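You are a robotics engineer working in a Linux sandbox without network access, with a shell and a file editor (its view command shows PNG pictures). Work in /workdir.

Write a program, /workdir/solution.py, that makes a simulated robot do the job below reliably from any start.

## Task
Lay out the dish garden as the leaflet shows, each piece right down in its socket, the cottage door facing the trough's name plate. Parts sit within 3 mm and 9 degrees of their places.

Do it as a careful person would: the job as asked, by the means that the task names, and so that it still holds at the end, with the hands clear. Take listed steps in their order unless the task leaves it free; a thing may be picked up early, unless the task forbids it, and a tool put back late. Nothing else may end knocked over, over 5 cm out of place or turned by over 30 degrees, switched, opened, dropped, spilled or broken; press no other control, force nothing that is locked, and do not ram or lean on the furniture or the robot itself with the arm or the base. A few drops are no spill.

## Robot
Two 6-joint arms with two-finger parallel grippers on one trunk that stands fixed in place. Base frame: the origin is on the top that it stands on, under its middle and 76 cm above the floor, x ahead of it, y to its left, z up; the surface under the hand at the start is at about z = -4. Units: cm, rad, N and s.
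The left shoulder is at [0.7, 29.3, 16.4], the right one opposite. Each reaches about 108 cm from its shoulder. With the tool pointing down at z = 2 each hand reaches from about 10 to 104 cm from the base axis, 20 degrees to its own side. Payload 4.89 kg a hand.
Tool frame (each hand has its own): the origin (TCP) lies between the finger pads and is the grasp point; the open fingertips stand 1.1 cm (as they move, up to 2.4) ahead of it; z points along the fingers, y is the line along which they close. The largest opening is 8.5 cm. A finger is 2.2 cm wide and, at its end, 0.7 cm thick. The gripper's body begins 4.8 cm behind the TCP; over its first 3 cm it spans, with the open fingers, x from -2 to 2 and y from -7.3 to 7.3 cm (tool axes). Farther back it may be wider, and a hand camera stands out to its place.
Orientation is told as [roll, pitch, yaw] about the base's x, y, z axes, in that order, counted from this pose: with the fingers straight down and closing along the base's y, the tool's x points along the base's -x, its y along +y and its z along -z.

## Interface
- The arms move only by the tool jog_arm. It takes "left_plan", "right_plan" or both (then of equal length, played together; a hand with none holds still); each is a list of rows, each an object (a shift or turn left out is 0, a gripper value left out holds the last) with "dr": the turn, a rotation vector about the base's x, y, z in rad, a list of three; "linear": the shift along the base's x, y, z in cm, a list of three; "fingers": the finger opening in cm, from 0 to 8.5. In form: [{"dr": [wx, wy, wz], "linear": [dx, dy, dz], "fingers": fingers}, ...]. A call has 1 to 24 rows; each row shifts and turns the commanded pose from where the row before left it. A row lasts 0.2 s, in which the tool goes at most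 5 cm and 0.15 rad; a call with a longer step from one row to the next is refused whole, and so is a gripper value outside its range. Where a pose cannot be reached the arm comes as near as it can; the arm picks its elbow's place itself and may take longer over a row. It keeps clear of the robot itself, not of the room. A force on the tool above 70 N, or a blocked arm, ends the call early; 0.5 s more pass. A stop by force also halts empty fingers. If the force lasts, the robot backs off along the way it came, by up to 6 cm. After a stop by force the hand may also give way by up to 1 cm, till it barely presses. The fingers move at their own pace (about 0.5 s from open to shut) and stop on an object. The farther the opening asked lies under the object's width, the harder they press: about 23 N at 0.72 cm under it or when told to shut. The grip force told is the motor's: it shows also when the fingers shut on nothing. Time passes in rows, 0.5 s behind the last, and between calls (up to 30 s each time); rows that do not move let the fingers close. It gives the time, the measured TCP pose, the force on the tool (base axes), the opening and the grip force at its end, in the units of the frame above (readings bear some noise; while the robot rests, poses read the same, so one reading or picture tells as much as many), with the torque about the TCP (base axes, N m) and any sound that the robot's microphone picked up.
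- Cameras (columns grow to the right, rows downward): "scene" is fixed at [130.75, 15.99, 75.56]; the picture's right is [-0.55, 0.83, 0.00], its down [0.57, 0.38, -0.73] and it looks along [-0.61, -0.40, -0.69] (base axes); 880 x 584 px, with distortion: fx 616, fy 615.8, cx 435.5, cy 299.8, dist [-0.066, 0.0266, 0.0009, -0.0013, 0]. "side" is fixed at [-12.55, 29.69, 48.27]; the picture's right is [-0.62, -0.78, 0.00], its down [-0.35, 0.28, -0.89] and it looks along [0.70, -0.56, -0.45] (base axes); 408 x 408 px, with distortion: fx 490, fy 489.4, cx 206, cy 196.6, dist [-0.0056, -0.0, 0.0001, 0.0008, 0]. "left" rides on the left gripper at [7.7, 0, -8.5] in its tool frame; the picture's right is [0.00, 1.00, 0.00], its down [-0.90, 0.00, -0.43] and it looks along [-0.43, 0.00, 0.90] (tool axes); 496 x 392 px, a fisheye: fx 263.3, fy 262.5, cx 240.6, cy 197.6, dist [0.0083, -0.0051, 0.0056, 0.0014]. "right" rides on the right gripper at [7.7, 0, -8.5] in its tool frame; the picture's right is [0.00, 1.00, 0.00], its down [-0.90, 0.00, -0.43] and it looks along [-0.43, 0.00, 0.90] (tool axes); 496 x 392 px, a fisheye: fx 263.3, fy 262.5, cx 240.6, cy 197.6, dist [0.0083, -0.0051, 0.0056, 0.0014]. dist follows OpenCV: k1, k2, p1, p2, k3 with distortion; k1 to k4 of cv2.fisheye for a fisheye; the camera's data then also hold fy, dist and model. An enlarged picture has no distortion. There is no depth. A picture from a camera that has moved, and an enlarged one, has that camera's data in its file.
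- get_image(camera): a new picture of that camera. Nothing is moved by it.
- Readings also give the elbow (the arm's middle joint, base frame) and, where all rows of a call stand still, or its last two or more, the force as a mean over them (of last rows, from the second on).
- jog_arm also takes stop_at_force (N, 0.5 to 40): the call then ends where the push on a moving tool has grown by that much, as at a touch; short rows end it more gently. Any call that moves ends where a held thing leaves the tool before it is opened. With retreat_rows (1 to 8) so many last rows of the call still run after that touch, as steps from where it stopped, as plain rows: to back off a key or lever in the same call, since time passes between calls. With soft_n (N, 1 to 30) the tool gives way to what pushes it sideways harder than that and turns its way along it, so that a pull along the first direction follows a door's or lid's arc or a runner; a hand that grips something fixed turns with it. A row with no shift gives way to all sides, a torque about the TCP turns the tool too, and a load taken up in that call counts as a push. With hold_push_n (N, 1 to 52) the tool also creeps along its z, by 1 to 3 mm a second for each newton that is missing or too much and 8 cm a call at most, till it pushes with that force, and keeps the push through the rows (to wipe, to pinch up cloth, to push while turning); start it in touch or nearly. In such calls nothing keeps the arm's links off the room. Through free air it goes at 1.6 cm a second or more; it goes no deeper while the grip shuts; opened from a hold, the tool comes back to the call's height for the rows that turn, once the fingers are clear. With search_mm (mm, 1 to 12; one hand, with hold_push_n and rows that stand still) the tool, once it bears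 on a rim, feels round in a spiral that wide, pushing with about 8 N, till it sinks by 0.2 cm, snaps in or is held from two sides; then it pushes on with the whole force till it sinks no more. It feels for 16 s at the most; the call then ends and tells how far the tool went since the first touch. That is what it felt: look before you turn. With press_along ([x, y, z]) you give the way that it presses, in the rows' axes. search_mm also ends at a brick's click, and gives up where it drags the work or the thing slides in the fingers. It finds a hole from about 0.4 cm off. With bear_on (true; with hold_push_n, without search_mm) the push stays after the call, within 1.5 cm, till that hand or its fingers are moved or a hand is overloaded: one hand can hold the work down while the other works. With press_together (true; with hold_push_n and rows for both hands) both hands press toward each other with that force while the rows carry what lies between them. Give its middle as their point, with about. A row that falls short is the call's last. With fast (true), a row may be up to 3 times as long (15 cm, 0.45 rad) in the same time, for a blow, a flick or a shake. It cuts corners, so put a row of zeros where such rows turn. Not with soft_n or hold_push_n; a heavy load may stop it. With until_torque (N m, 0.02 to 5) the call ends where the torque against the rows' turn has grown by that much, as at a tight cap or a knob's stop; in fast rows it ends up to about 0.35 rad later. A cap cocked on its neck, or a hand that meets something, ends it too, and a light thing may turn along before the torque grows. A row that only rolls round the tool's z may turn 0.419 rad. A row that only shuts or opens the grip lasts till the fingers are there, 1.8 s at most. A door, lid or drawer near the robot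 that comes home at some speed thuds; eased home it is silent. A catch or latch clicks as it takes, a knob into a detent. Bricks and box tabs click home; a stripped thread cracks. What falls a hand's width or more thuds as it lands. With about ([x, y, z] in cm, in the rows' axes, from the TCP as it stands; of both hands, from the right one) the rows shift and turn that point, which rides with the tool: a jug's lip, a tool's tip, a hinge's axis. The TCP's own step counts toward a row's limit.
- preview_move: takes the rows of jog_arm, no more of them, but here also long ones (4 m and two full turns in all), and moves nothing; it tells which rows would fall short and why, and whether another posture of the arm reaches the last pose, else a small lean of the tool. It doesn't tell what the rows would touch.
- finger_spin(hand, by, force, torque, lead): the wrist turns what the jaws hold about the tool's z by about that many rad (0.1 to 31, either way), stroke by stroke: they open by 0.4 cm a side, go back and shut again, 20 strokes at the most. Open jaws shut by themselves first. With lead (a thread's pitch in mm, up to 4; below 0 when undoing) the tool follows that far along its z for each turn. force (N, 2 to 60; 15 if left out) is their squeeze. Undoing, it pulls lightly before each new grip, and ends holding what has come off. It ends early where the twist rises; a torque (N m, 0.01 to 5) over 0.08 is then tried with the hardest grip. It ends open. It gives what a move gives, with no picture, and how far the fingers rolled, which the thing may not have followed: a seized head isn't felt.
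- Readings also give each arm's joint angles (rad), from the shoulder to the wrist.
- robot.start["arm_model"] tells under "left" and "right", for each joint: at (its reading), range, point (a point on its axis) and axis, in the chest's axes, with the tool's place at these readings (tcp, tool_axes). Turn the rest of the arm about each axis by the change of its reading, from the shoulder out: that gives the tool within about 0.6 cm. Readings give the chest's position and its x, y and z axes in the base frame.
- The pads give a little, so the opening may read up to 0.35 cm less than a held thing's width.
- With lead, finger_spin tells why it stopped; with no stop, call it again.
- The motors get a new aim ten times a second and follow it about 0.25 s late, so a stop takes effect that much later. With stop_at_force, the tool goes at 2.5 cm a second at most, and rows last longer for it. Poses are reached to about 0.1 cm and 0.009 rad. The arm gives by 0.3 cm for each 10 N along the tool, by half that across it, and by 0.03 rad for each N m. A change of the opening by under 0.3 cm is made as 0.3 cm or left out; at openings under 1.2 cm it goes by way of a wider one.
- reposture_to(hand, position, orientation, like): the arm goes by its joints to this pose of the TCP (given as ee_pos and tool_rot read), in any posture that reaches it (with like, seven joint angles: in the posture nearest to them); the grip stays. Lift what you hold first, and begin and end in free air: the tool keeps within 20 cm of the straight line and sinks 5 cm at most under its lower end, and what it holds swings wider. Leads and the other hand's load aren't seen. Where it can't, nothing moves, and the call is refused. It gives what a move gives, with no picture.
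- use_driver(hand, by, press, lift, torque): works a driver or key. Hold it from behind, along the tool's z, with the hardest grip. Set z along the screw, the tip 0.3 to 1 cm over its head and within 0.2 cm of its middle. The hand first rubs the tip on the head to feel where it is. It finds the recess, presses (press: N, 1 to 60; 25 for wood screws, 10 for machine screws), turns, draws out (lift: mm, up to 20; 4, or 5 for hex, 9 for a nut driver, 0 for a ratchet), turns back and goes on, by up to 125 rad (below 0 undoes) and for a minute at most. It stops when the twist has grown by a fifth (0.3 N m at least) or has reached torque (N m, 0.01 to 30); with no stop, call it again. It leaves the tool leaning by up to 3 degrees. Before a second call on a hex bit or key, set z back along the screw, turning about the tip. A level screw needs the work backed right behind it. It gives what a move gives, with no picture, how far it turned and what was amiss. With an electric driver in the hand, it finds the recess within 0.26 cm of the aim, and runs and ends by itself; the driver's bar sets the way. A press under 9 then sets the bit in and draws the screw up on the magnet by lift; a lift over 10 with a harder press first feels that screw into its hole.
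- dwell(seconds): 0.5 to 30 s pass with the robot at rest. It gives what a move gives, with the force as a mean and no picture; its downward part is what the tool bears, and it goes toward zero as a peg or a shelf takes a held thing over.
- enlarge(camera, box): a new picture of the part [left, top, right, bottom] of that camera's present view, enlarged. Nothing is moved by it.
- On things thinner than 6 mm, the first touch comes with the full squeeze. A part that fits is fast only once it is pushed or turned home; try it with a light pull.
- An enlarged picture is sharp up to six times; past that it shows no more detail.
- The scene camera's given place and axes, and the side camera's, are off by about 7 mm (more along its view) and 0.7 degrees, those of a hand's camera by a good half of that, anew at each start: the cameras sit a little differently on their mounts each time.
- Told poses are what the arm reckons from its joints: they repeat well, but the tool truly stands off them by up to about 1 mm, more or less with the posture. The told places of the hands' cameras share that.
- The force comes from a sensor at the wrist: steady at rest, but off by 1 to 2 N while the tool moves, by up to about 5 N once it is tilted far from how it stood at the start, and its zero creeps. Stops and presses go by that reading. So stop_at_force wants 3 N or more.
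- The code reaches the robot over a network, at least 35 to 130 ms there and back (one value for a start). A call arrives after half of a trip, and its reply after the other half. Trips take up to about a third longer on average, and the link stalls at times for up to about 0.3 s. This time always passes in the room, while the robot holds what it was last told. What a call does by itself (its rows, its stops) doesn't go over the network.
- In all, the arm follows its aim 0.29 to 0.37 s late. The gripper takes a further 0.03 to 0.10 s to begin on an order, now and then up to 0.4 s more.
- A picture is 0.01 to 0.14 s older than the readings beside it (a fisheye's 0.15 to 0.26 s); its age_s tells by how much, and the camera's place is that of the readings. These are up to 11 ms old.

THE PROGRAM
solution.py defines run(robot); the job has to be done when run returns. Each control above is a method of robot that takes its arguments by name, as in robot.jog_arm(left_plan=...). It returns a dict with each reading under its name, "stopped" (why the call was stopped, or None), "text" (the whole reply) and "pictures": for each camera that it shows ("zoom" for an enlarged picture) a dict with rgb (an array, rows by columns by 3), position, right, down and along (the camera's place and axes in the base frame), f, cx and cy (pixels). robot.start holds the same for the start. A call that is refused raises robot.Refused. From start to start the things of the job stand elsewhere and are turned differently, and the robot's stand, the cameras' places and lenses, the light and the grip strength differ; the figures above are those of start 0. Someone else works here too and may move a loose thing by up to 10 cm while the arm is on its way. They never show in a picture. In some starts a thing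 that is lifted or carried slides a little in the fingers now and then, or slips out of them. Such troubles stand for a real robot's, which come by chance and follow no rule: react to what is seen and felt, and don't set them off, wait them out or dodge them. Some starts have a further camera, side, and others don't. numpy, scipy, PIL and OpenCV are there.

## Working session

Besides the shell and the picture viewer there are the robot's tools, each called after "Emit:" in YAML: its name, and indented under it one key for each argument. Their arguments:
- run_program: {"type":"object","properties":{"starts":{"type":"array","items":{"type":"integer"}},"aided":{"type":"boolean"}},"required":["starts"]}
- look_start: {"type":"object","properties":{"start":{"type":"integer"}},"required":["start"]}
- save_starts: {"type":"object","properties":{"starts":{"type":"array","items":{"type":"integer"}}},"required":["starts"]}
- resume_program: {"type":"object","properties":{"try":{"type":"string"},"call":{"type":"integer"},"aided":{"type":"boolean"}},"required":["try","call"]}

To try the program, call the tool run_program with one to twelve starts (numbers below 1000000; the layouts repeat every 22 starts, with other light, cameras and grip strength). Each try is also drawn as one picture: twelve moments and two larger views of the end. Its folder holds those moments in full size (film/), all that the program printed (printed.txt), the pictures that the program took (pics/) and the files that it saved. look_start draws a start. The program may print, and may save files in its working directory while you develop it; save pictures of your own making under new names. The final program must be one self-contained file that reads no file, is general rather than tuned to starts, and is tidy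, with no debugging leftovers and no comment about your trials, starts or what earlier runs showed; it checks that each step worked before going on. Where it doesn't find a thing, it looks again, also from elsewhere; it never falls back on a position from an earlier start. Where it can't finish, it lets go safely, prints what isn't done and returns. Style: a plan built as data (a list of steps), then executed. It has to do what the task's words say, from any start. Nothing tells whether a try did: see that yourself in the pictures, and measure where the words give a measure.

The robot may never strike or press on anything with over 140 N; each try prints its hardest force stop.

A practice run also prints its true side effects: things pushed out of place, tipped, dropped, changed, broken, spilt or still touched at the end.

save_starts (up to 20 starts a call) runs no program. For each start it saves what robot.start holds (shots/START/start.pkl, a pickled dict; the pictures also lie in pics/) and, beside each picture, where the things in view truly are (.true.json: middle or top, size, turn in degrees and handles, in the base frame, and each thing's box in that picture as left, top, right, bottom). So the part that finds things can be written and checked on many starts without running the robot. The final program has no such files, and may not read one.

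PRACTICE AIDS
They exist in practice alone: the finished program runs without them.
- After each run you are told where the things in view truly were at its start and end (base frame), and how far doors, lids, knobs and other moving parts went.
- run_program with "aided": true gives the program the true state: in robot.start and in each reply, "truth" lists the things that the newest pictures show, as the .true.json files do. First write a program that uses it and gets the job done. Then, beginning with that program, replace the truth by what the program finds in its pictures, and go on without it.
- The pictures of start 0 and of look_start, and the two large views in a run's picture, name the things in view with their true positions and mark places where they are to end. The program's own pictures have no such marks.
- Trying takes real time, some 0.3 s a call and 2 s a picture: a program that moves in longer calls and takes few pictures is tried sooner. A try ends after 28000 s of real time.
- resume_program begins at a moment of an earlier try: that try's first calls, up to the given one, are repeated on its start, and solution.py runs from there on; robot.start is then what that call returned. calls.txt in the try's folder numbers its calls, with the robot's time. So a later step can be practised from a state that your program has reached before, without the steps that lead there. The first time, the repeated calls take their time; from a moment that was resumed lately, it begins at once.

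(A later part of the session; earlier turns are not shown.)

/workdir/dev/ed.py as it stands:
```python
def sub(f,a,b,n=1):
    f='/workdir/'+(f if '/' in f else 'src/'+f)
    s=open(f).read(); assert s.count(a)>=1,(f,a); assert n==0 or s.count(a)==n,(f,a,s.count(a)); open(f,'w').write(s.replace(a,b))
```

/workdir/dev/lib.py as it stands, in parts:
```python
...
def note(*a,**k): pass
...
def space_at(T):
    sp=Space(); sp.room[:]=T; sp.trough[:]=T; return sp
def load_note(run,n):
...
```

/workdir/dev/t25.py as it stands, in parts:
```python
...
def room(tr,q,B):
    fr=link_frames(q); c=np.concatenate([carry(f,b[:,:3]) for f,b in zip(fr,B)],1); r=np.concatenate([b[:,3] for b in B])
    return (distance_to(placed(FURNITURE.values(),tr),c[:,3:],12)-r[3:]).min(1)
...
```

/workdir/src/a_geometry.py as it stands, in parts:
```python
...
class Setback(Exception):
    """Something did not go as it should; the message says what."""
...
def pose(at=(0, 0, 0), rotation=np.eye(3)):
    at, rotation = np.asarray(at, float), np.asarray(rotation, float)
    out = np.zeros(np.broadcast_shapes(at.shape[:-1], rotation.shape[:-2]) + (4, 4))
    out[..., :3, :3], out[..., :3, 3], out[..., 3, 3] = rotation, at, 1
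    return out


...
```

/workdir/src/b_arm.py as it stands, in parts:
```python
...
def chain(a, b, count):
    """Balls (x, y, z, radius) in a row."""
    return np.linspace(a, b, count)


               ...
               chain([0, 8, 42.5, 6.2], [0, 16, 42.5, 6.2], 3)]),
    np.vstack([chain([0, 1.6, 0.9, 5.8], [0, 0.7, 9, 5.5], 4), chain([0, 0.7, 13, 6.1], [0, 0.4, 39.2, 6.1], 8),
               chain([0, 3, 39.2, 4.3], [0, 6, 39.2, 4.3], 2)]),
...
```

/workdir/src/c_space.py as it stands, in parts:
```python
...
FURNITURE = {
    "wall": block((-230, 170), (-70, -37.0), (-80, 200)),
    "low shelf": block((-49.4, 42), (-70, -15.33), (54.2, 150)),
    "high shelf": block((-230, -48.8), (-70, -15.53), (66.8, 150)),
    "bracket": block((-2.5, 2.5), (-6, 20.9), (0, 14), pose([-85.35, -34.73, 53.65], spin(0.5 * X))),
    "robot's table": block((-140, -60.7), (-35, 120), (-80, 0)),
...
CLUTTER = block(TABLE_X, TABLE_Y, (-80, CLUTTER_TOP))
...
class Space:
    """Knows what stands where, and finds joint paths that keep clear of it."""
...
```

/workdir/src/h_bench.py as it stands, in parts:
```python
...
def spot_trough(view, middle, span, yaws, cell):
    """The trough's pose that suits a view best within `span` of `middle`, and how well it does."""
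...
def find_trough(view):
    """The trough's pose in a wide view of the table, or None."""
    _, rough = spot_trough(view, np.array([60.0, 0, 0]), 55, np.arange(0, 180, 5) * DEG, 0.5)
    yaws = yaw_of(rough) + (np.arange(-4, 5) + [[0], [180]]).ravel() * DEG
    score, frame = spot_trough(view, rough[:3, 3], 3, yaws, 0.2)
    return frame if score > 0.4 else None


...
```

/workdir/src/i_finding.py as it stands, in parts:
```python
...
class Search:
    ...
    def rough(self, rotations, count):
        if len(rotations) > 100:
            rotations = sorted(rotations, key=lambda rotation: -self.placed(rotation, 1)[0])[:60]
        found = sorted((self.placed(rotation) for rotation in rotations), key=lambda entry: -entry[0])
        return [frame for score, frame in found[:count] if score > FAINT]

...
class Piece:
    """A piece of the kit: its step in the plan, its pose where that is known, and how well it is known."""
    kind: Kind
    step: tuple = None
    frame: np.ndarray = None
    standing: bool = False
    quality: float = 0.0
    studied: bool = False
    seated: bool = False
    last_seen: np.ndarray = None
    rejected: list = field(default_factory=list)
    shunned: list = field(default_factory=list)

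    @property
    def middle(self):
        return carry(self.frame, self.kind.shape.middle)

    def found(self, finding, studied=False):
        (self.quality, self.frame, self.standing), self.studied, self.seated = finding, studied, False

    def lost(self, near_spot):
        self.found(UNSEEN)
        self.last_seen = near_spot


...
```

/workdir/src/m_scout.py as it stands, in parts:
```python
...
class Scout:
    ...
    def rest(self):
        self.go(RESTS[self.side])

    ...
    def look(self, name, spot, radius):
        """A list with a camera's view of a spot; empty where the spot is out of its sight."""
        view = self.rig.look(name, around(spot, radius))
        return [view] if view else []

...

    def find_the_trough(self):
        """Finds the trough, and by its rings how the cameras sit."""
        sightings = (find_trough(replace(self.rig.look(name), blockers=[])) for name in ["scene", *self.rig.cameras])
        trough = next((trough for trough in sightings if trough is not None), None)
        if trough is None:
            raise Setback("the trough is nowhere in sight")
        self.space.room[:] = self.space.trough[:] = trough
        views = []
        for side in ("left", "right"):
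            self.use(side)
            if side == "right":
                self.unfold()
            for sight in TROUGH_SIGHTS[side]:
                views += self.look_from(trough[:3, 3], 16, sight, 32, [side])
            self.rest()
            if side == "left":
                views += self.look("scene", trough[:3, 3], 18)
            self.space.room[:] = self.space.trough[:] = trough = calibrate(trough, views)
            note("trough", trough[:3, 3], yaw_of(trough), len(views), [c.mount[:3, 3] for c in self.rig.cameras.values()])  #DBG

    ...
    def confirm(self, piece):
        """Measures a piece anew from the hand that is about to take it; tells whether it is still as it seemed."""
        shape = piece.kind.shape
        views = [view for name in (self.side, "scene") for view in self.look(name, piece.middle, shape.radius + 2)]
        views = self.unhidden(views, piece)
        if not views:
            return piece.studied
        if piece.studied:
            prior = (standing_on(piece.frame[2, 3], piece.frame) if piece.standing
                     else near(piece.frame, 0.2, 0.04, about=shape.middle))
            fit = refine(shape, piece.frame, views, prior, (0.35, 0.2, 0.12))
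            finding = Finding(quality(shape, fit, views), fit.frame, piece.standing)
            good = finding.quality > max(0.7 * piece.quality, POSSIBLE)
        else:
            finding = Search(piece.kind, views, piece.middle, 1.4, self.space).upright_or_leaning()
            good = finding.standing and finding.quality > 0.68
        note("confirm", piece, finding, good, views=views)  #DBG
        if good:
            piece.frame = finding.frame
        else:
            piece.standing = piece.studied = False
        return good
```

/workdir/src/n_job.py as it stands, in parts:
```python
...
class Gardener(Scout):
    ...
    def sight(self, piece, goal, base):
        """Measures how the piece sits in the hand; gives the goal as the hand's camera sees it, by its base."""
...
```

```bash
cd /workdir; cat src/c_space.py; cat dev/t74.py; cat dev/t36.py; cat dev/t65.py
```

```text
# ---------------------------------------------------------------- the room and ways through it

# The trough's frame has its origin under the trough's middle at z = 0, and its y points to the name plate.
# The trough and its board can slide; the room's frame is where the trough's frame is first seen.
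TABLE_Z, BOARD_Z, MOSS_Z = -4.0, -2.8, 0.6
TABLE_X, TABLE_Y = (-58.4, 32.1), (-37.0, 43.4)
BOARD_X, BOARD_Y = (-52.2, 26.5), (-15.9, 15.9)
TROUGH_X, TROUGH_Y, TROUGH_TOP = (-13.9, 13.9), (-9.4, 9.4), 1.0
FURNITURE = {
    "wall": block((-230, 170), (-70, -37.0), (-80, 200)),
    "low shelf": block((-49.4, 42), (-70, -15.33), (54.2, 150)),
    "high shelf": block((-230, -48.8), (-70, -15.53), (66.8, 150)),
    "bracket": block((-2.5, 2.5), (-6, 20.9), (0, 14), pose([-85.35, -34.73, 53.65], spin(0.5 * X))),
    "robot's table": block((-140, -60.7), (-35, 120), (-80, 0)),
    "things behind the robot": block((-140, -91), (-35, 120), (0, 28)),
    "counter": block((34.5, 100), (-40, 26), (-80, 10.7)),
    "things on the counter": block((37, 100), (-40, 30), (5, 17)),
    "leaflet": block((-33.3, 8.8), (0, 30.5), (0, 8), pose([0, -15.9, -4], spin(2.085 * X))),
    "leaflet stand": block((-33.3, 8.8), (-37, -23.6), (-4, 9)),
}
CLUTTER_TOP = 3.6
CLUTTER = block(TABLE_X, TABLE_Y, (-80, CLUTTER_TOP))
OVER_TABLE = block((TABLE_X[0] + 2, TABLE_X[1] - 2), (TABLE_Y[0], TABLE_Y[1] - 4), (-80, 20))
# The right elbow passes under the wall bracket only folded and swung toward the wall.
ELBOW_GATE = np.array([
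    [-0.25, -0.60, 2.70, 2.75, 1.2, 0], [-0.52, -0.40, 2.76, 3.30, 1.0, 0], [-0.63, -0.29, 2.76, 3.75, 1.0, 0],
    [-0.65, -0.20, 2.76, 3.85, 1.0, 0], [-0.56, -0.11, 2.76, 3.85, 1.0, 0], [-0.30, 0.00, 2.70, 3.70, 1.0, 0],
    [0.15, 0.08, 2.35, 2.75, 1.3, 0],
])
RESTS = {"right": np.array([0.9, 0.4, 0.7, 1.6, 1.57, 0]), "left": np.array([-0.6, -0.2, 2.0, 1.8, 1.57, 0])}
RAISING = np.array([0, -0.5, -0.5, -1, 0, 0])
SCATTER = np.array([0.4, 0.25, 0.35, 0.5, 0.3, 0.3])
MARGIN, ARM_MARGIN = 0.7, 3.0


class Space:
    """Knows what stands where, and finds joint paths that keep clear of it."""

    def __init__(self):
        self.room, self.trough = np.eye(4), np.eye(4)
        self.postures = {}
        self.riding = {side: coarse_hand_balls(WIDEST) for side in SIDES}
        self.loaded = None
        self.fixtures, self.clutter, self.tall = FURNITURE, CLUTTER, []
        self.random = np.random.default_rng(0)

    def furniture(self):
        return placed(self.fixtures.values(), self.room) + MAST

    def link_room(self, side, q, count=LINK_START[4]):
        """Room to spare between an arm's first `count` balls and all that stands about, and between hand and arm."""
        centres, radii = arm_balls(side, q, self.riding[side])
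        first, hand, own = LINK_START[1], LINK_START[4] + 2, LINK_START[2] + 9
        solids = self.furniture() + placed([self.clutter], self.room) + self.tall
        gaps = distance_to(solids, centres[:, first:count], 5.0 + radii.max()) - radii[first:count]
        to_itself = ball_gaps(centres[:, hand:], radii[hand:], centres[:, :own], radii[:own])
        return np.minimum(gaps.min(1) - MARGIN, to_itself - 2 * MARGIN)

    def mate_room(self, side, q, mate_posture):
        mate = mate_of(side)
        own, other = arm_balls(side, q, self.riding[side]), arm_balls(mate, mate_posture, self.riding[mate])
        return ball_gaps(*own, *other) - ARM_MARGIN

    def working_room(self, side, q, count=LINK_START[4]):
        """Room to spare for an arm while the other one rests."""
        return np.minimum(self.link_room(side, q, count), self.mate_room(side, q, RESTS[mate_of(side)]))

    def travel_room(self, side, q):
        """Room to spare for a whole arm, which travels above all that is on the table and keeps its load over it."""
        room = np.minimum(self.link_room(side, q, None), self.mate_room(side, q, self.postures[mate_of(side)]))
        if side == self.loaded:
            room = np.minimum(room, -distance_to(placed([OVER_TABLE], self.room), tool_at(side, q)[:, :3, 3]))
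        return room

    def is_open(self, side, a, b, allowance=()):
        """Whether the straight joint move from a to b is clear.

        `allowance` lists (posture, lack) pairs: postures that are short of room already, from which
        the arm may move off as long as that gets no worse.
        """
        q = np.linspace(a, b, 2 + int(joint_distance(a, b) / 1.5))
        for part in (q[::5], q):
            room = self.travel_room(side, part)
            need = np.zeros(len(part))
            for posture, lack in allowance:
                need = np.minimum(need, lack - 0.1 + 0.04 * joint_distance(part, posture))
            if np.any(room < need) or np.any(wrist_reach(part) < 7):
                return False
        return True

    def route(self, side, goal, effort=400):
        """Joint postures from the present one to the goal, joined by clear straight moves, or None."""
        start = self.postures[side]
        allowance = [(q, self.travel_room(side, q)[0]) for q in (start, goal)]
        allowance = [(q, lack) for q, lack in allowance if lack < 0]

        def is_open(a, b):
            return self.is_open(side, a, b, allowance)

        if is_open(start, goal):
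            return [start, goal]
        path = self._swing_out(start, goal, is_open) or self._search(start, goal, is_open, effort)
        return path and self._shorten(path, is_open)

    @staticmethod
    def _swing_out(start, goal, is_open):
        """The shortest clear path of the usual shapes, which raise the hand and swing the turret out on their way."""
        def waypoints(shares, pan, rise):
            return [np.r_[max(q[0], pan), q[1:]] + rise * RAISING for q in start + np.outer(shares, goal - start)]

        paths = [[start, *waypoints(shares, pan, rise), goal]
                 for rise in (0, 0.05, 0.12, 0.25) for pan in (-2, *np.arange(0.15, 1, 0.1))
                 for shares in ([0.25], [0.5], [0.75], [0, 0.5], [0.25, 0.75], [0.5, 1], [0, 1])]
        lengths = [joint_distance(np.array(path[1:]), np.array(path[:-1])).sum() for path in paths]
        for index in np.unique(np.round(lengths, 3), return_index=True)[1]:
            path = paths[index]
            if all(in_limits(q) and is_open(q, q) for q in path[1:-1]) and all(map(is_open, path, path[1:])):
                return path
        return None

    def _search(self, start, goal, is_open, effort):
        """Grows a tree of clear moves from each end until the two meet."""
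        trees = [[start], [goal]], [[-1], [-1]]
        for attempt in range(effort):
            mine = attempt % 2
            aim = start + (goal - start) * self.random.uniform() + self.random.normal(size=6) * SCATTER
            aim = np.clip(aim, JOINT_LOW, JOINT_HIGH)
            for which in (mine, 1 - mine):
                nodes, parents = trees[0][which], trees[1][which]
                nearest = int(np.argmin(joint_distance(np.array(nodes), aim)))
                span = max(joint_distance(nodes[nearest], aim), 1e-6)
                reach = [share for share in (1.0, 12 / span, 4 / span) if share <= 1]
                tip = next((q for q in (nodes[nearest] + share * (aim - nodes[nearest]) for share in reach)
                            if is_open(nodes[nearest], q)), None)
                if tip is None:
                    break
                nodes.append(tip)
                parents.append(nearest)
                if which != mine and np.allclose(tip, aim):
                    halves = [self._branch(trees[0][k], trees[1][k]) for k in (0, 1)]
                    return halves[0][::-1] + halves[1][1:]
                aim = tip
        return None

    @staticmethod
    def _branch(nodes, parents):
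        branch, index = [], len(nodes) - 1
        while index >= 0:
            branch.append(nodes[index])
            index = parents[index]
        return branch

    @staticmethod
    def _shorten(path, is_open):
        short, index = [path[0]], 0
        while index < len(path) - 1:
            index = next(k for k in range(len(path) - 1, index, -1) if k == index + 1 or is_open(path[index], path[k]))
            short.append(path[index])
        return short


def mate_of(side):
    return SIDES[1 - SIDES.index(side)]


def joint_distance(a, b):
    """Roughly how far the arm's parts travel between two postures."""
    return np.linalg.norm((a - b) * JOINT_WEIGHT, axis=-1)


def in_limits(q):
    return bool(np.all((q > JOINT_LOW) & (q < JOINT_HIGH)))


def wrist_reach(q):
    """How far the wrist stands out from the turret; near zero the turret's angle is undefined."""
    lift, bend = q[..., 1], q[..., 1] + q[..., 2]
    return UPPER_ARM * np.sin(lift) + FOREARM * np.sin(bend) + WRIST_LINK * np.cos(bend - q[..., 3])


def tool_attitudes(yaws, tilts, headings):
    """Tool axes for every yaw, with the fingers leaning by every tilt toward every heading."""
    leans = [np.zeros(3)] + [tilt * np.array([np.sin(h), -np.cos(h), 0]) for tilt in tilts for h in headings]
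    return (spin(leans)[:, None] @ spin(np.outer(yaws, Z))[None] @ TOOL_DOWN).reshape(-1, 3, 3)


VIEW_ATTITUDES = tool_attitudes(np.arange(-165, 180, 30) * DEG, np.array([20, 40, 55]) * DEG,
                                np.arange(0, 360, 45) * DEG)
VIEW_RAYS = unit([[np.tan(side), -np.tan(up), 1] for side in (-0.35, 0, 0.35) for up in (0.12, 0.42)])


def viewing_postures(space, side, target, direction, distance):
    """Clear postures in which the hand camera sees the target from about that direction, best first."""
    rays = carry(pose(rotation=CAMERA_IN_TOOL[:3, :3]), VIEW_RAYS)
    target_in_tool = CAMERA_IN_TOOL[:3, 3] + distance * rays
    axes = np.repeat(VIEW_ATTITUDES, len(rays), axis=0)
    offsets = np.tile(target_in_tool, (len(VIEW_ATTITUDES), 1))
    tools = pose(target - (axes @ offsets[..., None])[..., 0], axes)
    q, reachable = joints_for(side, tools)
    eyes = carry(tools, CAMERA_IN_TOOL[:3, 3])
    miss = angle_between(eyes - target, direction)
    cost = miss + joint_distance(q, space.postures[side]) / 250
    order = np.flatnonzero(reachable & (miss < 0.6))
    order = order[np.argsort(cost[order])]
    for first in range(0, len(order), 40):
        batch = order[first:first + 40]
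        for index in batch[space.working_room(side, q[batch], None) > 0.4]:
            sight = np.linspace(eyes[index], target, 16)[:-2]
            if distance_to(space.furniture(), sight).min() > 1.0:
                yield q[index]
exec(open('/workdir/dev/lib.py').read())
ST={0:(0,0),2:(0,0),6:(0,0),9:(0,0),11:(0,0),14:(0,0),19:(0,0),8:(-5,0),17:(-5,0)}
res=[]
for n in map(int,sys.argv[1:]) if sys.argv[1:] else list(range(40))+list(range(200,280)):
    st=start(n); o=O+[*ST.get(n%22,(-5,-5)),0]
    view=undist(Camera('scene'),st['pictures']['scene'])
    _, rough = spot_trough(view, np.array([60.0, 0, 0]), 55, np.arange(0, 180, 5) * DEG, 0.5)
    s=[spot_trough(view, rough[:3, 3], 3, yaw_of(rough) + (np.arange(-4, 5)+k)*DEG, 0.2) for k in (0,180)]
    s.sort(key=lambda a:-a[0]); f=s[0][1]
    res.append((s[0][0],s[1][0],n,(f[:3,3]-o)[:2],yaw_of(f)/DEG))
for key in (lambda r:r[0],lambda r:r[0]-r[1],lambda r:-np.linalg.norm(r[3]),lambda r:-abs(r[4])):
    print([(r[2],round(r[0],2),round(r[1],2),r[3].round(1).tolist(),round(r[4])) for r in sorted(res,key=key)[:6]])
exec(open('/workdir/dev/lib.py').read())
def goals():
    G={}; out=[]
    for s in PLAN: g=np.array(s.foot)+G.get(s.on,0); G[s.piece]=g; out.append(g)
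    return out
rng=np.random.default_rng(0)
def skin(k):
    E=k.body.corners[k.body.ends]; return (E[:,None,0]+np.linspace(0,1,9)[:,None]*(E[:,None,1]-E[:,None,0])).reshape(-1,3)
def true_pieces(i):
    T=truth(i); T=T if len([t for t in T if 'leaflet' not in t['name']])==16 else T+truth(i+22); T=[t for t in T if 'leaflet' not in t['name']]; out=[]; used=[]
    tr=pose(O+[*stand(i),0]); G=placed([TABLE]+TRAY,tr)
    for s in PLAN:
        name=s.piece
        t=next(t for t in T if (kname(t)==name or kname(t)=='toadstool' and 'toad' in name and 'toad' in t['name']) and not any(t is u for u in used)); used.append(t)
        k=KINDS[name]; R=spin((t['yaw']+180)*DEG*Z); f=pose(t['centre']-R@[0,0,t['size'][2]/2],R)
        if t['tilt']>3:
            c=[]
            for h in rng.permutation(np.arange(0,360,15))*DEG:
                for s_ in ([0] if not k.repeats else np.arange(0,360,15)*DEG):
                    R=spin(h*Z)@spin(t['tilt']*DEG*Y)@spin(s_*Z)
                    if k.repeats and t['tilt']<60 and abs((yaw_of(pose(rotation=R))/DEG-t['yaw'])%180-90)<80: continue
                    f=pose(t['centre']-R@[0,0,t['size'][2]/2],R); d=distance_to(G,carry(f,skin(k))).min(); c.append((round(abs(d)/.15),len(c),f))
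            f=min(c,key=lambda e:e[:2])[2]
        out.append(Piece(k,s,f,t['tilt']<=3))
    return out
def tall(sp,P,but=None): sp.tall=[s for o in P if o is not but for s in placed(o.kind.bulk,o.frame) if top_of(s)>CLUTTER_TOP]
def describe(sp,side,path):
    if not path: return 'NOROUTE'
    q=np.vstack([np.linspace(a,b,20) for a,b in zip(path,path[1:])]); p=tool_at(side,q)[:,:3,3]-sp.room[:3,3]
    return f"n{len(path)} len {np.linalg.norm(np.diff(p,axis=0),axis=1).sum():.0f}/{np.linalg.norm(p[0]-p[-1]):.0f} top {p[:,2].max():.0f}"
def run_layout(i,verbose=False):
    tr=pose(O+[*stand(i),0]); sp=space_at(tr); P=true_pieces(i); t00=time.time()
    sp.postures={k:v.copy() for k,v in RESTS.items()}; cur='right'; stats=[]
    for p,at in zip(P,goals()):
        for hop in range(4):
            tall(sp,P); t0=time.time(); pl=Planner(sp,p.kind,[o for o in P if o is not p],[]); m=pl.best(p.frame,tr@pose(at)); tp=time.time()-t0
            if not m.side: print(i,'   NONE',p.kind.name,p.middle-tr[:3,3],round(tilt_of(p.frame)/DEG),f'{tp:.0f}s',flush=True); break
            goal=m.put@inv(m.take)@p.frame; staged=m.purpose!='seat'; side=m.side
            bad=''
            if side!=cur:
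                if not sp.route(cur,RESTS[cur]): bad+=' NOREST'
                sp.postures[cur]=RESTS[cur].copy(); cur=side
            sp.riding[side]=coarse_hand_balls(m.pinch.span); a=describe(sp,side,sp.route(side,m.postures[0])); sp.postures[side]=m.postures[0]
            tall(sp,P,p); sp.loaded=side; sp.riding[side]=np.vstack([coarse_hand_balls(m.pinch.width),[*carry(inv(m.take),p.middle),p.kind.shape.radius-.6]])
            b=describe(sp,side,sp.route(side,m.postures[2])); sp.loaded=None; sp.riding[side]=coarse_hand_balls(m.pinch.span); sp.postures[side]=m.postures[2]
            room=sp.link_room(side,m.postures).min(); stats.append(b)
            if verbose or m.purpose=='fetch' or bad or 'NO' in a+b or room<0 or m.cost>5.5 or time.time()-t0>6 or int(b.split('len ')[1].split('/')[0])>75:
                print(f"{i} {p.kind.name:13.13s} {(p.middle-tr[:3,3])[:2].round(0)} t{tilt_of(p.frame)/DEG:.0f} {side[0]} w{m.pinch.width:.1f} c{m.cost:.1f} {angle_between(m.take[:3,2],-Z)/DEG:.0f}/{angle_between(m.put[:3,2],-Z)/DEG:.0f} {'%s %.0f'%(m.purpose,tilt_of(goal)/DEG) if staged else ''} room {room:.1f} {'NOAPPROACH' if 'NO' in a else ''} carry {b}{bad} {tp:.0f}+{time.time()-t0-tp:.0f}s",flush=True)
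            p.frame=goal
            if not staged: break
        p.frame=tr@pose(at)
    print(i,f'cpu {time.time()-t00:.0f} detours',sum(not s.startswith('n2') for s in stats),flush=True)
if __name__=='__main__':
    for i in map(int,sys.argv[1:]): run_layout(i)
import sys; a=sys.argv[1:]; sys.argv=sys.argv[:1]
exec(open('/workdir/dev/t36.py').read())
for i in map(int,a):
    tr=pose(O+[*stand(i),0]); sp=space_at(tr); P=true_pieces(i); sp.postures={k:v.copy() for k,v in RESTS.items()}
    G=[tr@pose(g) for g in goals()]
    for n,p in enumerate(P):
        dist=min(np.linalg.norm(p.middle - carry(MIRROR[side], SHOULDER)) for side in SIDES)
        if dist<FAR: continue
        built=[replace(o,frame=g) for o,g in zip(P[:n],G)]; later=copy(sp); later.tall=tall_solids(built); t0=time.time()
        move=Planner(later,p.kind,built,[]).toward(p.frame,G[n]); r=later.link_room(move.side,move.postures[:2]).min() if move.side else -9
        s=f"{i} {p.kind.name:12s} {(p.middle-tr[:3,3])[:2].round(0)} t{tilt_of(p.frame)/DEG:.0f} d{dist:.0f} later {move.purpose} c{move.cost:.1f} room {r:.1f}"
        if later.tall and (move.purpose in (None,'fetch') or r<0):
            tall(sp,P); pl=Planner(sp,p.kind,[o for o in P if o is not p],[]); m=pl.best(p.frame,None)
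            s+=f" | now {m.side} {m.purpose} c{m.cost:.1f}"
            if m.side:
                c,rr=arm_balls(m.side,m.postures[1]); u,v=LINK_START[1],LINK_START[4]
                s+=' '+str({n:round(float((distance_to(x,c[:,u:v],20)-rr[u:v]).min()),1) for n,x in dict(furn=sp.furniture(),ground=pl.ground,things=pl.things).items()})+f' tilt {angle_between(m.take[:3,2],-Z)/DEG:.0f}'
                p.frame=m.put@inv(m.take)@p.frame
        print(s,f'{time.time()-t0:.0f}s',flush=True)
```

```bash
cd /workdir; cat > /tmp/e.py <<'E'
exec(open('/workdir/dev/ed.py').read())
sub('b_arm.py','chain([0, 1.6, 0.9, 5.8], [0, 0.7, 9, 5.5], 4)','chain([0, 1.6, 0, 6.1], [0, 0.7, 9, 5.5], 4)')
sub('c_space.py','self.fixtures, self.clutter, self.tall = FURNITURE, CLUTTER, []','self.fixtures, self.clutter, self.tall = {}, CLUTTER, []')
sub('dev/lib.py','sp=Space(); sp.room[:]=T;','sp=Space(); sp.fixtures=FURNITURE; sp.room[:]=T;')
sub('h_bench.py','''    """The trough's pose in a wide view of the table, or None."""''','''    """How well a wide view of the table shows the trough, and at which pose."""''')
sub('h_bench.py','''    score, frame = spot_trough(view, rough[:3, 3], 3, yaws, 0.2)
    return frame if score > 0.4 else None
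''','''    return spot_trough(view, rough[:3, 3], 3, yaws, 0.2)
''')
sub('m_scout.py','''    def find_the_trough(self):
        """Finds the trough, and by its rings how the cameras sit."""
        sightings = (find_trough(replace(self.rig.look(name), blockers=[])) for name in ["scene", *self.rig.cameras])
        trough = next((trough for trough in sightings if trough is not None), None)
        if trough is None:
            raise Setback("the trough is nowhere in sight")
        self.space.room[:] = self.space.trough[:] = trough
        views = []
''','''    def sight_trough(self):
        """The trough's rough pose, by the first camera that shows it well; the left arm may have to get out of sight."""
        for enough in (0.65, 0.5):
            for name in sorted(self.rig.cameras, key=lambda name: name != "scene"):
                score, trough = find_trough(replace(self.rig.look(name), blockers=[]))
                note("sight trough", name, float(score), trough[:3, 3])  #DBG
                if score > enough:
                    return trough
            self.rest()
        raise Setback("the trough is nowhere in sight")

    def find_the_trough(self):
        """Finds the trough, by it the furniture, and by its rings how the cameras sit."""
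        self.space.room[:] = self.space.trough[:] = trough = self.sight_trough()
        self.space.fixtures, views = FURNITURE, []
''')
sub('m_scout.py','''        """Measures a piece anew from the hand that is about to take it; tells whether it is still as it seemed."""
''','''        """Measures a piece anew from the hand that is about to take it; tells whether it is still as it seemed.

        A poor view doesn't count against a piece that was doubted once and then studied again at the same spot.
        """
''')
sub('m_scout.py','''        if good:
            piece.frame = finding.frame
        else:
            piece.standing = piece.studied = False
        return good''','''        doubted, piece.doubted = piece.doubted, piece.middle if piece.studied and not good else None
        if good:
            piece.frame = finding.frame
        elif not piece.studied or doubted is None or np.linalg.norm(doubted - piece.middle) > 0.5:
            piece.standing = piece.studied = False
            return False
        return True''')
sub('i_finding.py','''    last_seen: np.ndarray = None
''','''    last_seen: np.ndarray = None
    doubted: np.ndarray = None
''')
E
python /tmp/e.py; grep -n "find_trough(" dev/*.py | cut -c1-60; awk 'length>120{print FILENAME": "FNR}' src/*.py; cat src/j_moves.py
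```

```text
dev/exp3.py:6:    T = find_trough(replace(rig.look('scene'),
dev/t13.py:5:    T=find_trough(undist(cams['scene'],start(i)
dev/t67.py:21:    vs,cams=cal_views(run); T=find_trough(vs[0
dev/t68.py:4:    vs,cams=cal_views(run); T=find_trough(vs[0]
dev/t69.py:3:vs,cams=cal_views(a[0]); T=find_trough(vs[0]); 
src/h_bench.py: 172
src/m_scout.py: 92
src/m_scout.py: 116
src/n_job.py: 103
src/n_job.py: 139
src/n_job.py: 182
src/n_job.py: 280
src/n_job.py: 308
# ---------------------------------------------------------------- choosing how to take a piece and where to put it

# `take` is the tool's pose at the piece, `put` its pose where the piece is set down. A move's `purpose` is
# to seat the piece, to stage it on the open table for a better hold, or to fetch it there by any pinch.
Move = namedtuple("Move", "cost side pinch take put postures purpose")
NO_MOVE = Move(np.inf, *[None] * 6)
Reach = namedtuple("Reach", "costs low high")
STAGE_AIMS = [(-14, 25), (-30, 26), (2, 25)]
GOOD_MOVE, STAGING_COST = 4.0, 1.5
# The leaflet is light and loose. Where there is no other way to a piece, the arm may brush it back this far.
LEAFLET_GIVE = 1.3


def top_of(solid):
    return solid.frame[2, 3] + np.abs(solid.frame[2, :3]) @ solid.half


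def tall_solids(pieces):
    return [solid for piece in pieces for solid in placed(piece.kind.bulk, piece.frame) if top_of(solid) > CLUTTER_TOP]


def ceiling_at(space, point):
    """The height above which a hand or its load is free to travel near a point."""
    tops = [top_of(solid) for solid in space.tall if np.linalg.norm((solid.frame[:3, 3] - point)[:2]) < 8]
    return max([CLUTTER_TOP] + tops) + MARGIN + 0.2


def raised(space, tools, balls):
    """Tool poses lifted straight up, till these balls that ride on the tool are free to travel."""
    lowest = (carry(tools, balls[:, :3])[..., 2] - balls[:, 3]).min(-1)
    ceiling = ceiling_at(space, tools.reshape(-1, 4, 4)[0, :3, 3])
    return shifted(tools, np.maximum(ceiling - lowest, 2.0)[..., None] * Z)


def loaded_hand_balls(kind, pinch, grip):
    """The balls of a hand and of the piece that it holds; `grip` is the piece's pose in the tool's frame."""
    return np.vstack([coarse_hand_balls(pinch.width), [*carry(grip, kind.shape.middle), kind.shape.radius - 0.6]])


def squared(kind, frame):
    """The frame of a round piece turned about its own axis so that its y is level."""
    if kind.repeats or tilt_of(frame) < 0.01:
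        return frame
    return frame @ pose(rotation=spin(np.arctan2(frame[2, 1], frame[2, 0]) * Z))


def shortfall(room, least, enough):
    """A cost that is 0 from `enough` on, grows to 1 at `least`, and is infinite below."""
    return np.where(room < least, np.inf, np.clip((enough - room) / (enough - least), 0, 1))


def cheapest(moves):
    return min([NO_MOVE, *moves], key=lambda move: move.cost)


class Planner:
    """Weighs all holds of both hands on a kind of piece, at poses where it is or might be put.

    `shunned` lists the moves that have failed; holds like theirs cost more.
    """

    def __init__(self, space, kind, others, shunned):
        self.space, self.kind, self.others, self.shunned = space, kind, others, shunned
        self.ground = placed([TABLE], space.room) + placed(TRAY, space.trough)
        self.things = space.furniture() + [solid for other in others for drop in (0, 1.5)
                                           for solid in placed(other.kind.bulk, shifted(other.frame, -drop * Z))]
        self.known = {}

    def reaches(self, frame):
        """For each pinch and hand, the cost and the joints of every hold in every like position of the piece."""
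        key = frame.tobytes()
            self.known[key] = [self._reach(frame, holds) for holds in self.kind.holds]

    def _reach(self, frame, holds):
        tools = (frame @ self.kind.same @ holds.tools[:, None]).reshape(-1, 4, 4)
        middle, pinch = carry(frame, self.kind.body.middle), holds.pinch
        tilts = angle_between(tools[:, :3, 2], -Z)
        sight = unit(carry(tools, CAMERA_IN_TOOL[:3, 3]) - middle)
        costs = np.where(tilts < 75 * DEG, 0.4 * tilts ** 2 + 0.25 * sight[:, 2] ** 2 + np.abs(tools[:, 2, 1]), np.inf)
        high = raised(self.space, tools, coarse_hand_balls(pinch.span))
        clear = ceiling_at(self.space, middle) - carry(frame, self.kind.shape.corners)[:, 2].min()
        high[:, 2, 3] = np.maximum(high[:, 2, 3], tools[:, 2, 3] + clear)
        joints = {side: self._joints(side, tools, high, np.isfinite(costs)) for side in SIDES}
        costs[np.isnan(joints["left"][0, :, 0]) & np.isnan(joints["right"][0, :, 0])] = np.inf
        corners = np.array([[x, sign * (pinch.width / 2 + y), fingertip(pinch.width), 0]
                            for x in (-PAD_HALF, PAD_HALF) for y in (0, 0.6) for sign in (-1, 1)])
        hand = np.vstack([hand_balls(pinch.span), LINK_BALLS[4]])
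        for solids, balls, least, enough in ((self.ground, corners, 0.01, 0.3), (self.ground, hand, 0.12, 0.4),
                                             (self.things, hand, 0.25, 1.2)):
            live = np.flatnonzero(np.isfinite(costs))
            solids = [solid for solid in solids if distance_to([solid], middle, 30.0) < 30]
            gaps = distance_to(solids, carry(tools[live], balls[:, :3]), 6.0) - balls[:, 3]
            costs[live] += 0.7 * shortfall(gaps.min(1), least, enough)
        shape = (len(holds.tools), len(self.kind.same))
        return {side: Reach((costs + self._arm_costs(side, q, np.isfinite(costs))).reshape(shape),
                            *np.nan_to_num(q).reshape(2, *shape, 6)) for side, q in joints.items()}

    @staticmethod
    def _joints(side, low, high, wanted):
        """The joints at the low and the high poses; not a number where the arm can't go from one to the other."""
        joints = np.full((2, len(low), 6), np.nan)
        (below, low_ok), (above, high_ok) = joints_for(side, low[wanted]), joints_for(side, high[wanted])
        steady = (joint_distance(below, above) < 50) & (np.minimum(wrist_reach(below), wrist_reach(above)) > 9)
        good = low_ok & high_ok & steady
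        joints[:, np.flatnonzero(wanted)[good]] = below[good], above[good]
        return joints

    def _arm_costs(self, side, joints, wanted):
        costs = np.where(wanted & np.isfinite(joints[0, :, 0]), 0, np.inf)
        for postures, least in zip(joints, (-MARGIN, 0)):
            live = np.flatnonzero(np.isfinite(costs))
            if len(live):
                q = postures[live]
                room = self.space.working_room(side, q)
                costs[live] += (0.2 * shortfall(room, least, 3.0) + 1.5 * np.maximum(-room, 0)
                                + 0.3 * shortfall(np.minimum(q - JOINT_LOW, JOINT_HIGH - q).min(1), 0, 0.25))
        return costs

    def hop(self, start, end, purpose):
        """The cheapest move of the piece from one pose to another."""
        best, same = NO_MOVE, self.kind.same
        for holds, here, there in zip(self.kind.holds, self.reaches(start), self.reaches(end)):
            for side in SIDES:
                first, second, rows = here[side], there[side], np.arange(len(holds.tools))
                taking = first.costs + joint_distance(first.high, self.space.postures[side]) / 300
                for failed in self.shunned:
                    taking += 2.0 * (failed.side == side) * (joint_distance(first.low, failed.postures[1]) < 12)
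                i = taking.argmin(1)
                leaving = second.costs + joint_distance(second.high, first.high[rows, i][:, None]) / 300
                j = leaving.argmin(1)
                costs = holds.costs + taking[rows, i] + leaving[rows, j]
                for k in np.argsort(costs)[:8]:
                    if costs[k] < best.cost:
                        a, b = (k, i[k]), (k, j[k])
                        postures = np.array([first.high[a], first.low[a], second.high[b], second.low[b]])
                        take, put = start @ same[i[k]] @ holds.tools[k], end @ same[j[k]] @ holds.tools[k]
                        cost = costs[k] + self._detour(side, postures)
                        best = cheapest([best, Move(cost, side, holds.pinch, take, put, postures, purpose)])
        return best

    def _detour(self, side, postures):
        """A cost for the way from taking to putting, by how far the straight move would cut into the furniture."""
        return np.clip(-self.space.link_room(side, np.linspace(postures[0], postures[2], 9)).min() / 7, 0, 1.5)

    @cached_property
    def stage_spots(self):
        """Free spots on the open table, where a piece can be set down to be taken anew."""
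        offsets = level_grid((-6, 6), (-2, 8), 0, 2.0).reshape(-1, 3)
        grids = [carry(self.space.room, offsets + [*aim, TABLE_Z]) for aim in STAGE_AIMS]
        return [grid[np.argmax(distance_to(self.things, grid + 1.5 * Z, 8.0) - 0.05 * np.linalg.norm(offsets, axis=1))]
                for grid in grids]

    def stagings(self, spot, upright):
        """Poses in which the piece stands, or lies, at a spot."""
        if upright:
            turns = spin(np.outer(np.arange(0, 180, 45) * DEG if self.kind.repeats else [0], Z))
        else:
            sides = spin(np.pi / 2 * Y) @ spin(np.outer([0, np.pi / 2] if self.kind.repeats in (1, 2) else [0], Z))
            turns = (spin(np.outer(np.arange(0, 360, 45) * DEG, Z))[:, None] @ sides).reshape(-1, 3, 3)
        return [pose(spot - (self.kind.body.corners @ turn[2]).min() * Z, turn) for turn in turns]

    def way(self, start, goal, lying=True):
        """The first move of the cheapest way to the goal, by way of lying and standing on the open table if need be."""
        best = self.hop(start, goal, "seat")
        for upright in (True, False)[:1 + lying]:
            for spot in self.stage_spots:
                if best.cost < (GOOD_MOVE if best.purpose == "seat" else 2 * GOOD_MOVE + STAGING_COST):
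                    return best
                for stage in self.stagings(spot, upright):
                    move = self.hop(start, stage, "stage")
                    if move.cost < best.cost:
                        onward = self.hop(stage, goal, "seat") if upright else self.way(stage, goal, False)
                        best = cheapest([best, move._replace(cost=move.cost + STAGING_COST + onward.cost)])
        return best

    def fetch(self, frame):
        """A move that pinches the piece from any side, however it lies, and takes it to the open table."""
        corners = carry(frame, self.kind.body.corners)
        middle = np.array([*carry(frame, self.kind.body.middle)[:2], corners[:, 2].min()])
        spread = np.linalg.norm(carry(frame, self.kind.shape.corners)[:, :2] - middle[:2], axis=1).max()
        size = np.ptp(self.kind.body.corners, axis=0).min(), np.ptp(corners[:, 2]), min(2 * spread + 0.6, WIDEST)
        bare = copy(self.space)
        bare.clutter = TABLE
        bare.tall = self.ground[1:] + [solid for other in self.others for solid in placed(other.kind.bulk, other.frame)]
        for step, give in ((10, 0), (2.5, 0), (2.5, LEAFLET_GIVE)):
            bare.fixtures = {**FURNITURE, "leaflet": placed([FURNITURE["leaflet"]], pose(-give * Y))[0]}
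            planner = Planner(bare, Lump(*size, step), self.others, self.shunned)
            move = cheapest(planner.hop(pose(middle, spin(turn * DEG * Z)), pose(self.stage_spots[0]), "fetch")
                            for turn in np.arange(0, 15, min(step, 5)))
            if move.side:
                break
        return move

    def toward(self, frame, goal):
        move = self.way(squared(self.kind, frame), goal)
        for turn in (5, 10):
            if move.cost > 2 * GOOD_MOVE + STAGING_COST and not self.kind.repeats and tilt_of(frame) < 0.1:
                move = cheapest([move, self.way(frame @ pose(rotation=spin(turn * DEG * Z)), goal, False)])
        return move if move.side else self.fetch(frame)

    def aside(self, frame):
        """A move that takes the piece to the open table as it is."""
        lowest = (self.kind.body.corners @ frame[2, :3]).min()
        move = cheapest(self.hop(frame, pose(spot - lowest * Z, frame[:3, :3]), "stage") for spot in self.stage_spots)
        return move if move.side else self.fetch(frame)

    def has_room(self, side, tool, opening):
        """Whether the hand can be at this pose, or all but."""
        q, reachable = joints_for(side, tool)
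        balls = hand_balls(opening)
        gaps = distance_to(self.ground + self.things, carry(tool, balls[:, :3])) - balls[:, 3]
        return reachable[0] and gaps.min() > -0.35 and self.space.link_room(side, q)[0] > -MARGIN - 0.3

    def parking(self, side, tool):
        """The nearest posture from which the tool, leaning as it does, can come down on a free spot of the table."""
        tools = np.array([pose([*spot[:2], tool[2, 3]], spin(yaw * DEG * Z) @ tool[:3, :3])
                          for spot in self.stage_spots for yaw in range(0, 360, 20)])
        low = tools.copy()
        low[:, 2, 3] = TABLE_Z + 2
        joints = self._joints(side, low, tools, np.full(len(tools), True))
        travel = joint_distance(np.nan_to_num(joints[1]), self.space.postures[side])
        costs = self._arm_costs(side, joints, True) + travel / 300
        if np.isinf(costs.min()):
            raise Setback("no free spot is in reach")
        return joints[1, costs.argmin()]

    def is_passable(self, move, frame):
        """Whether the arm finds its ways for a move, with the other arm at rest."""
        space, side = copy(self.space), move.side
        space.postures = {**RESTS, side: self.space.postures[side]}
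        space.riding = {**self.space.riding, side: coarse_hand_balls(move.pinch.span)}
        if not space.route(side, move.postures[0], 80):
            return False
        space.postures[side], space.loaded = move.postures[0], side
        space.riding[side] = loaded_hand_balls(self.kind, move.pinch, inv(move.take) @ frame)
        return bool(space.route(side, move.postures[2], 80))

    def best(self, frame, goal=None):
        """The best passable move toward a goal, or just out of the way."""
        for _ in range(6):
            move = self.aside(frame) if goal is None else self.toward(frame, goal)
            if not move.side or self.is_passable(move, frame):
                return move
            self.shunned.append(move)
        return NO_MOVE
```

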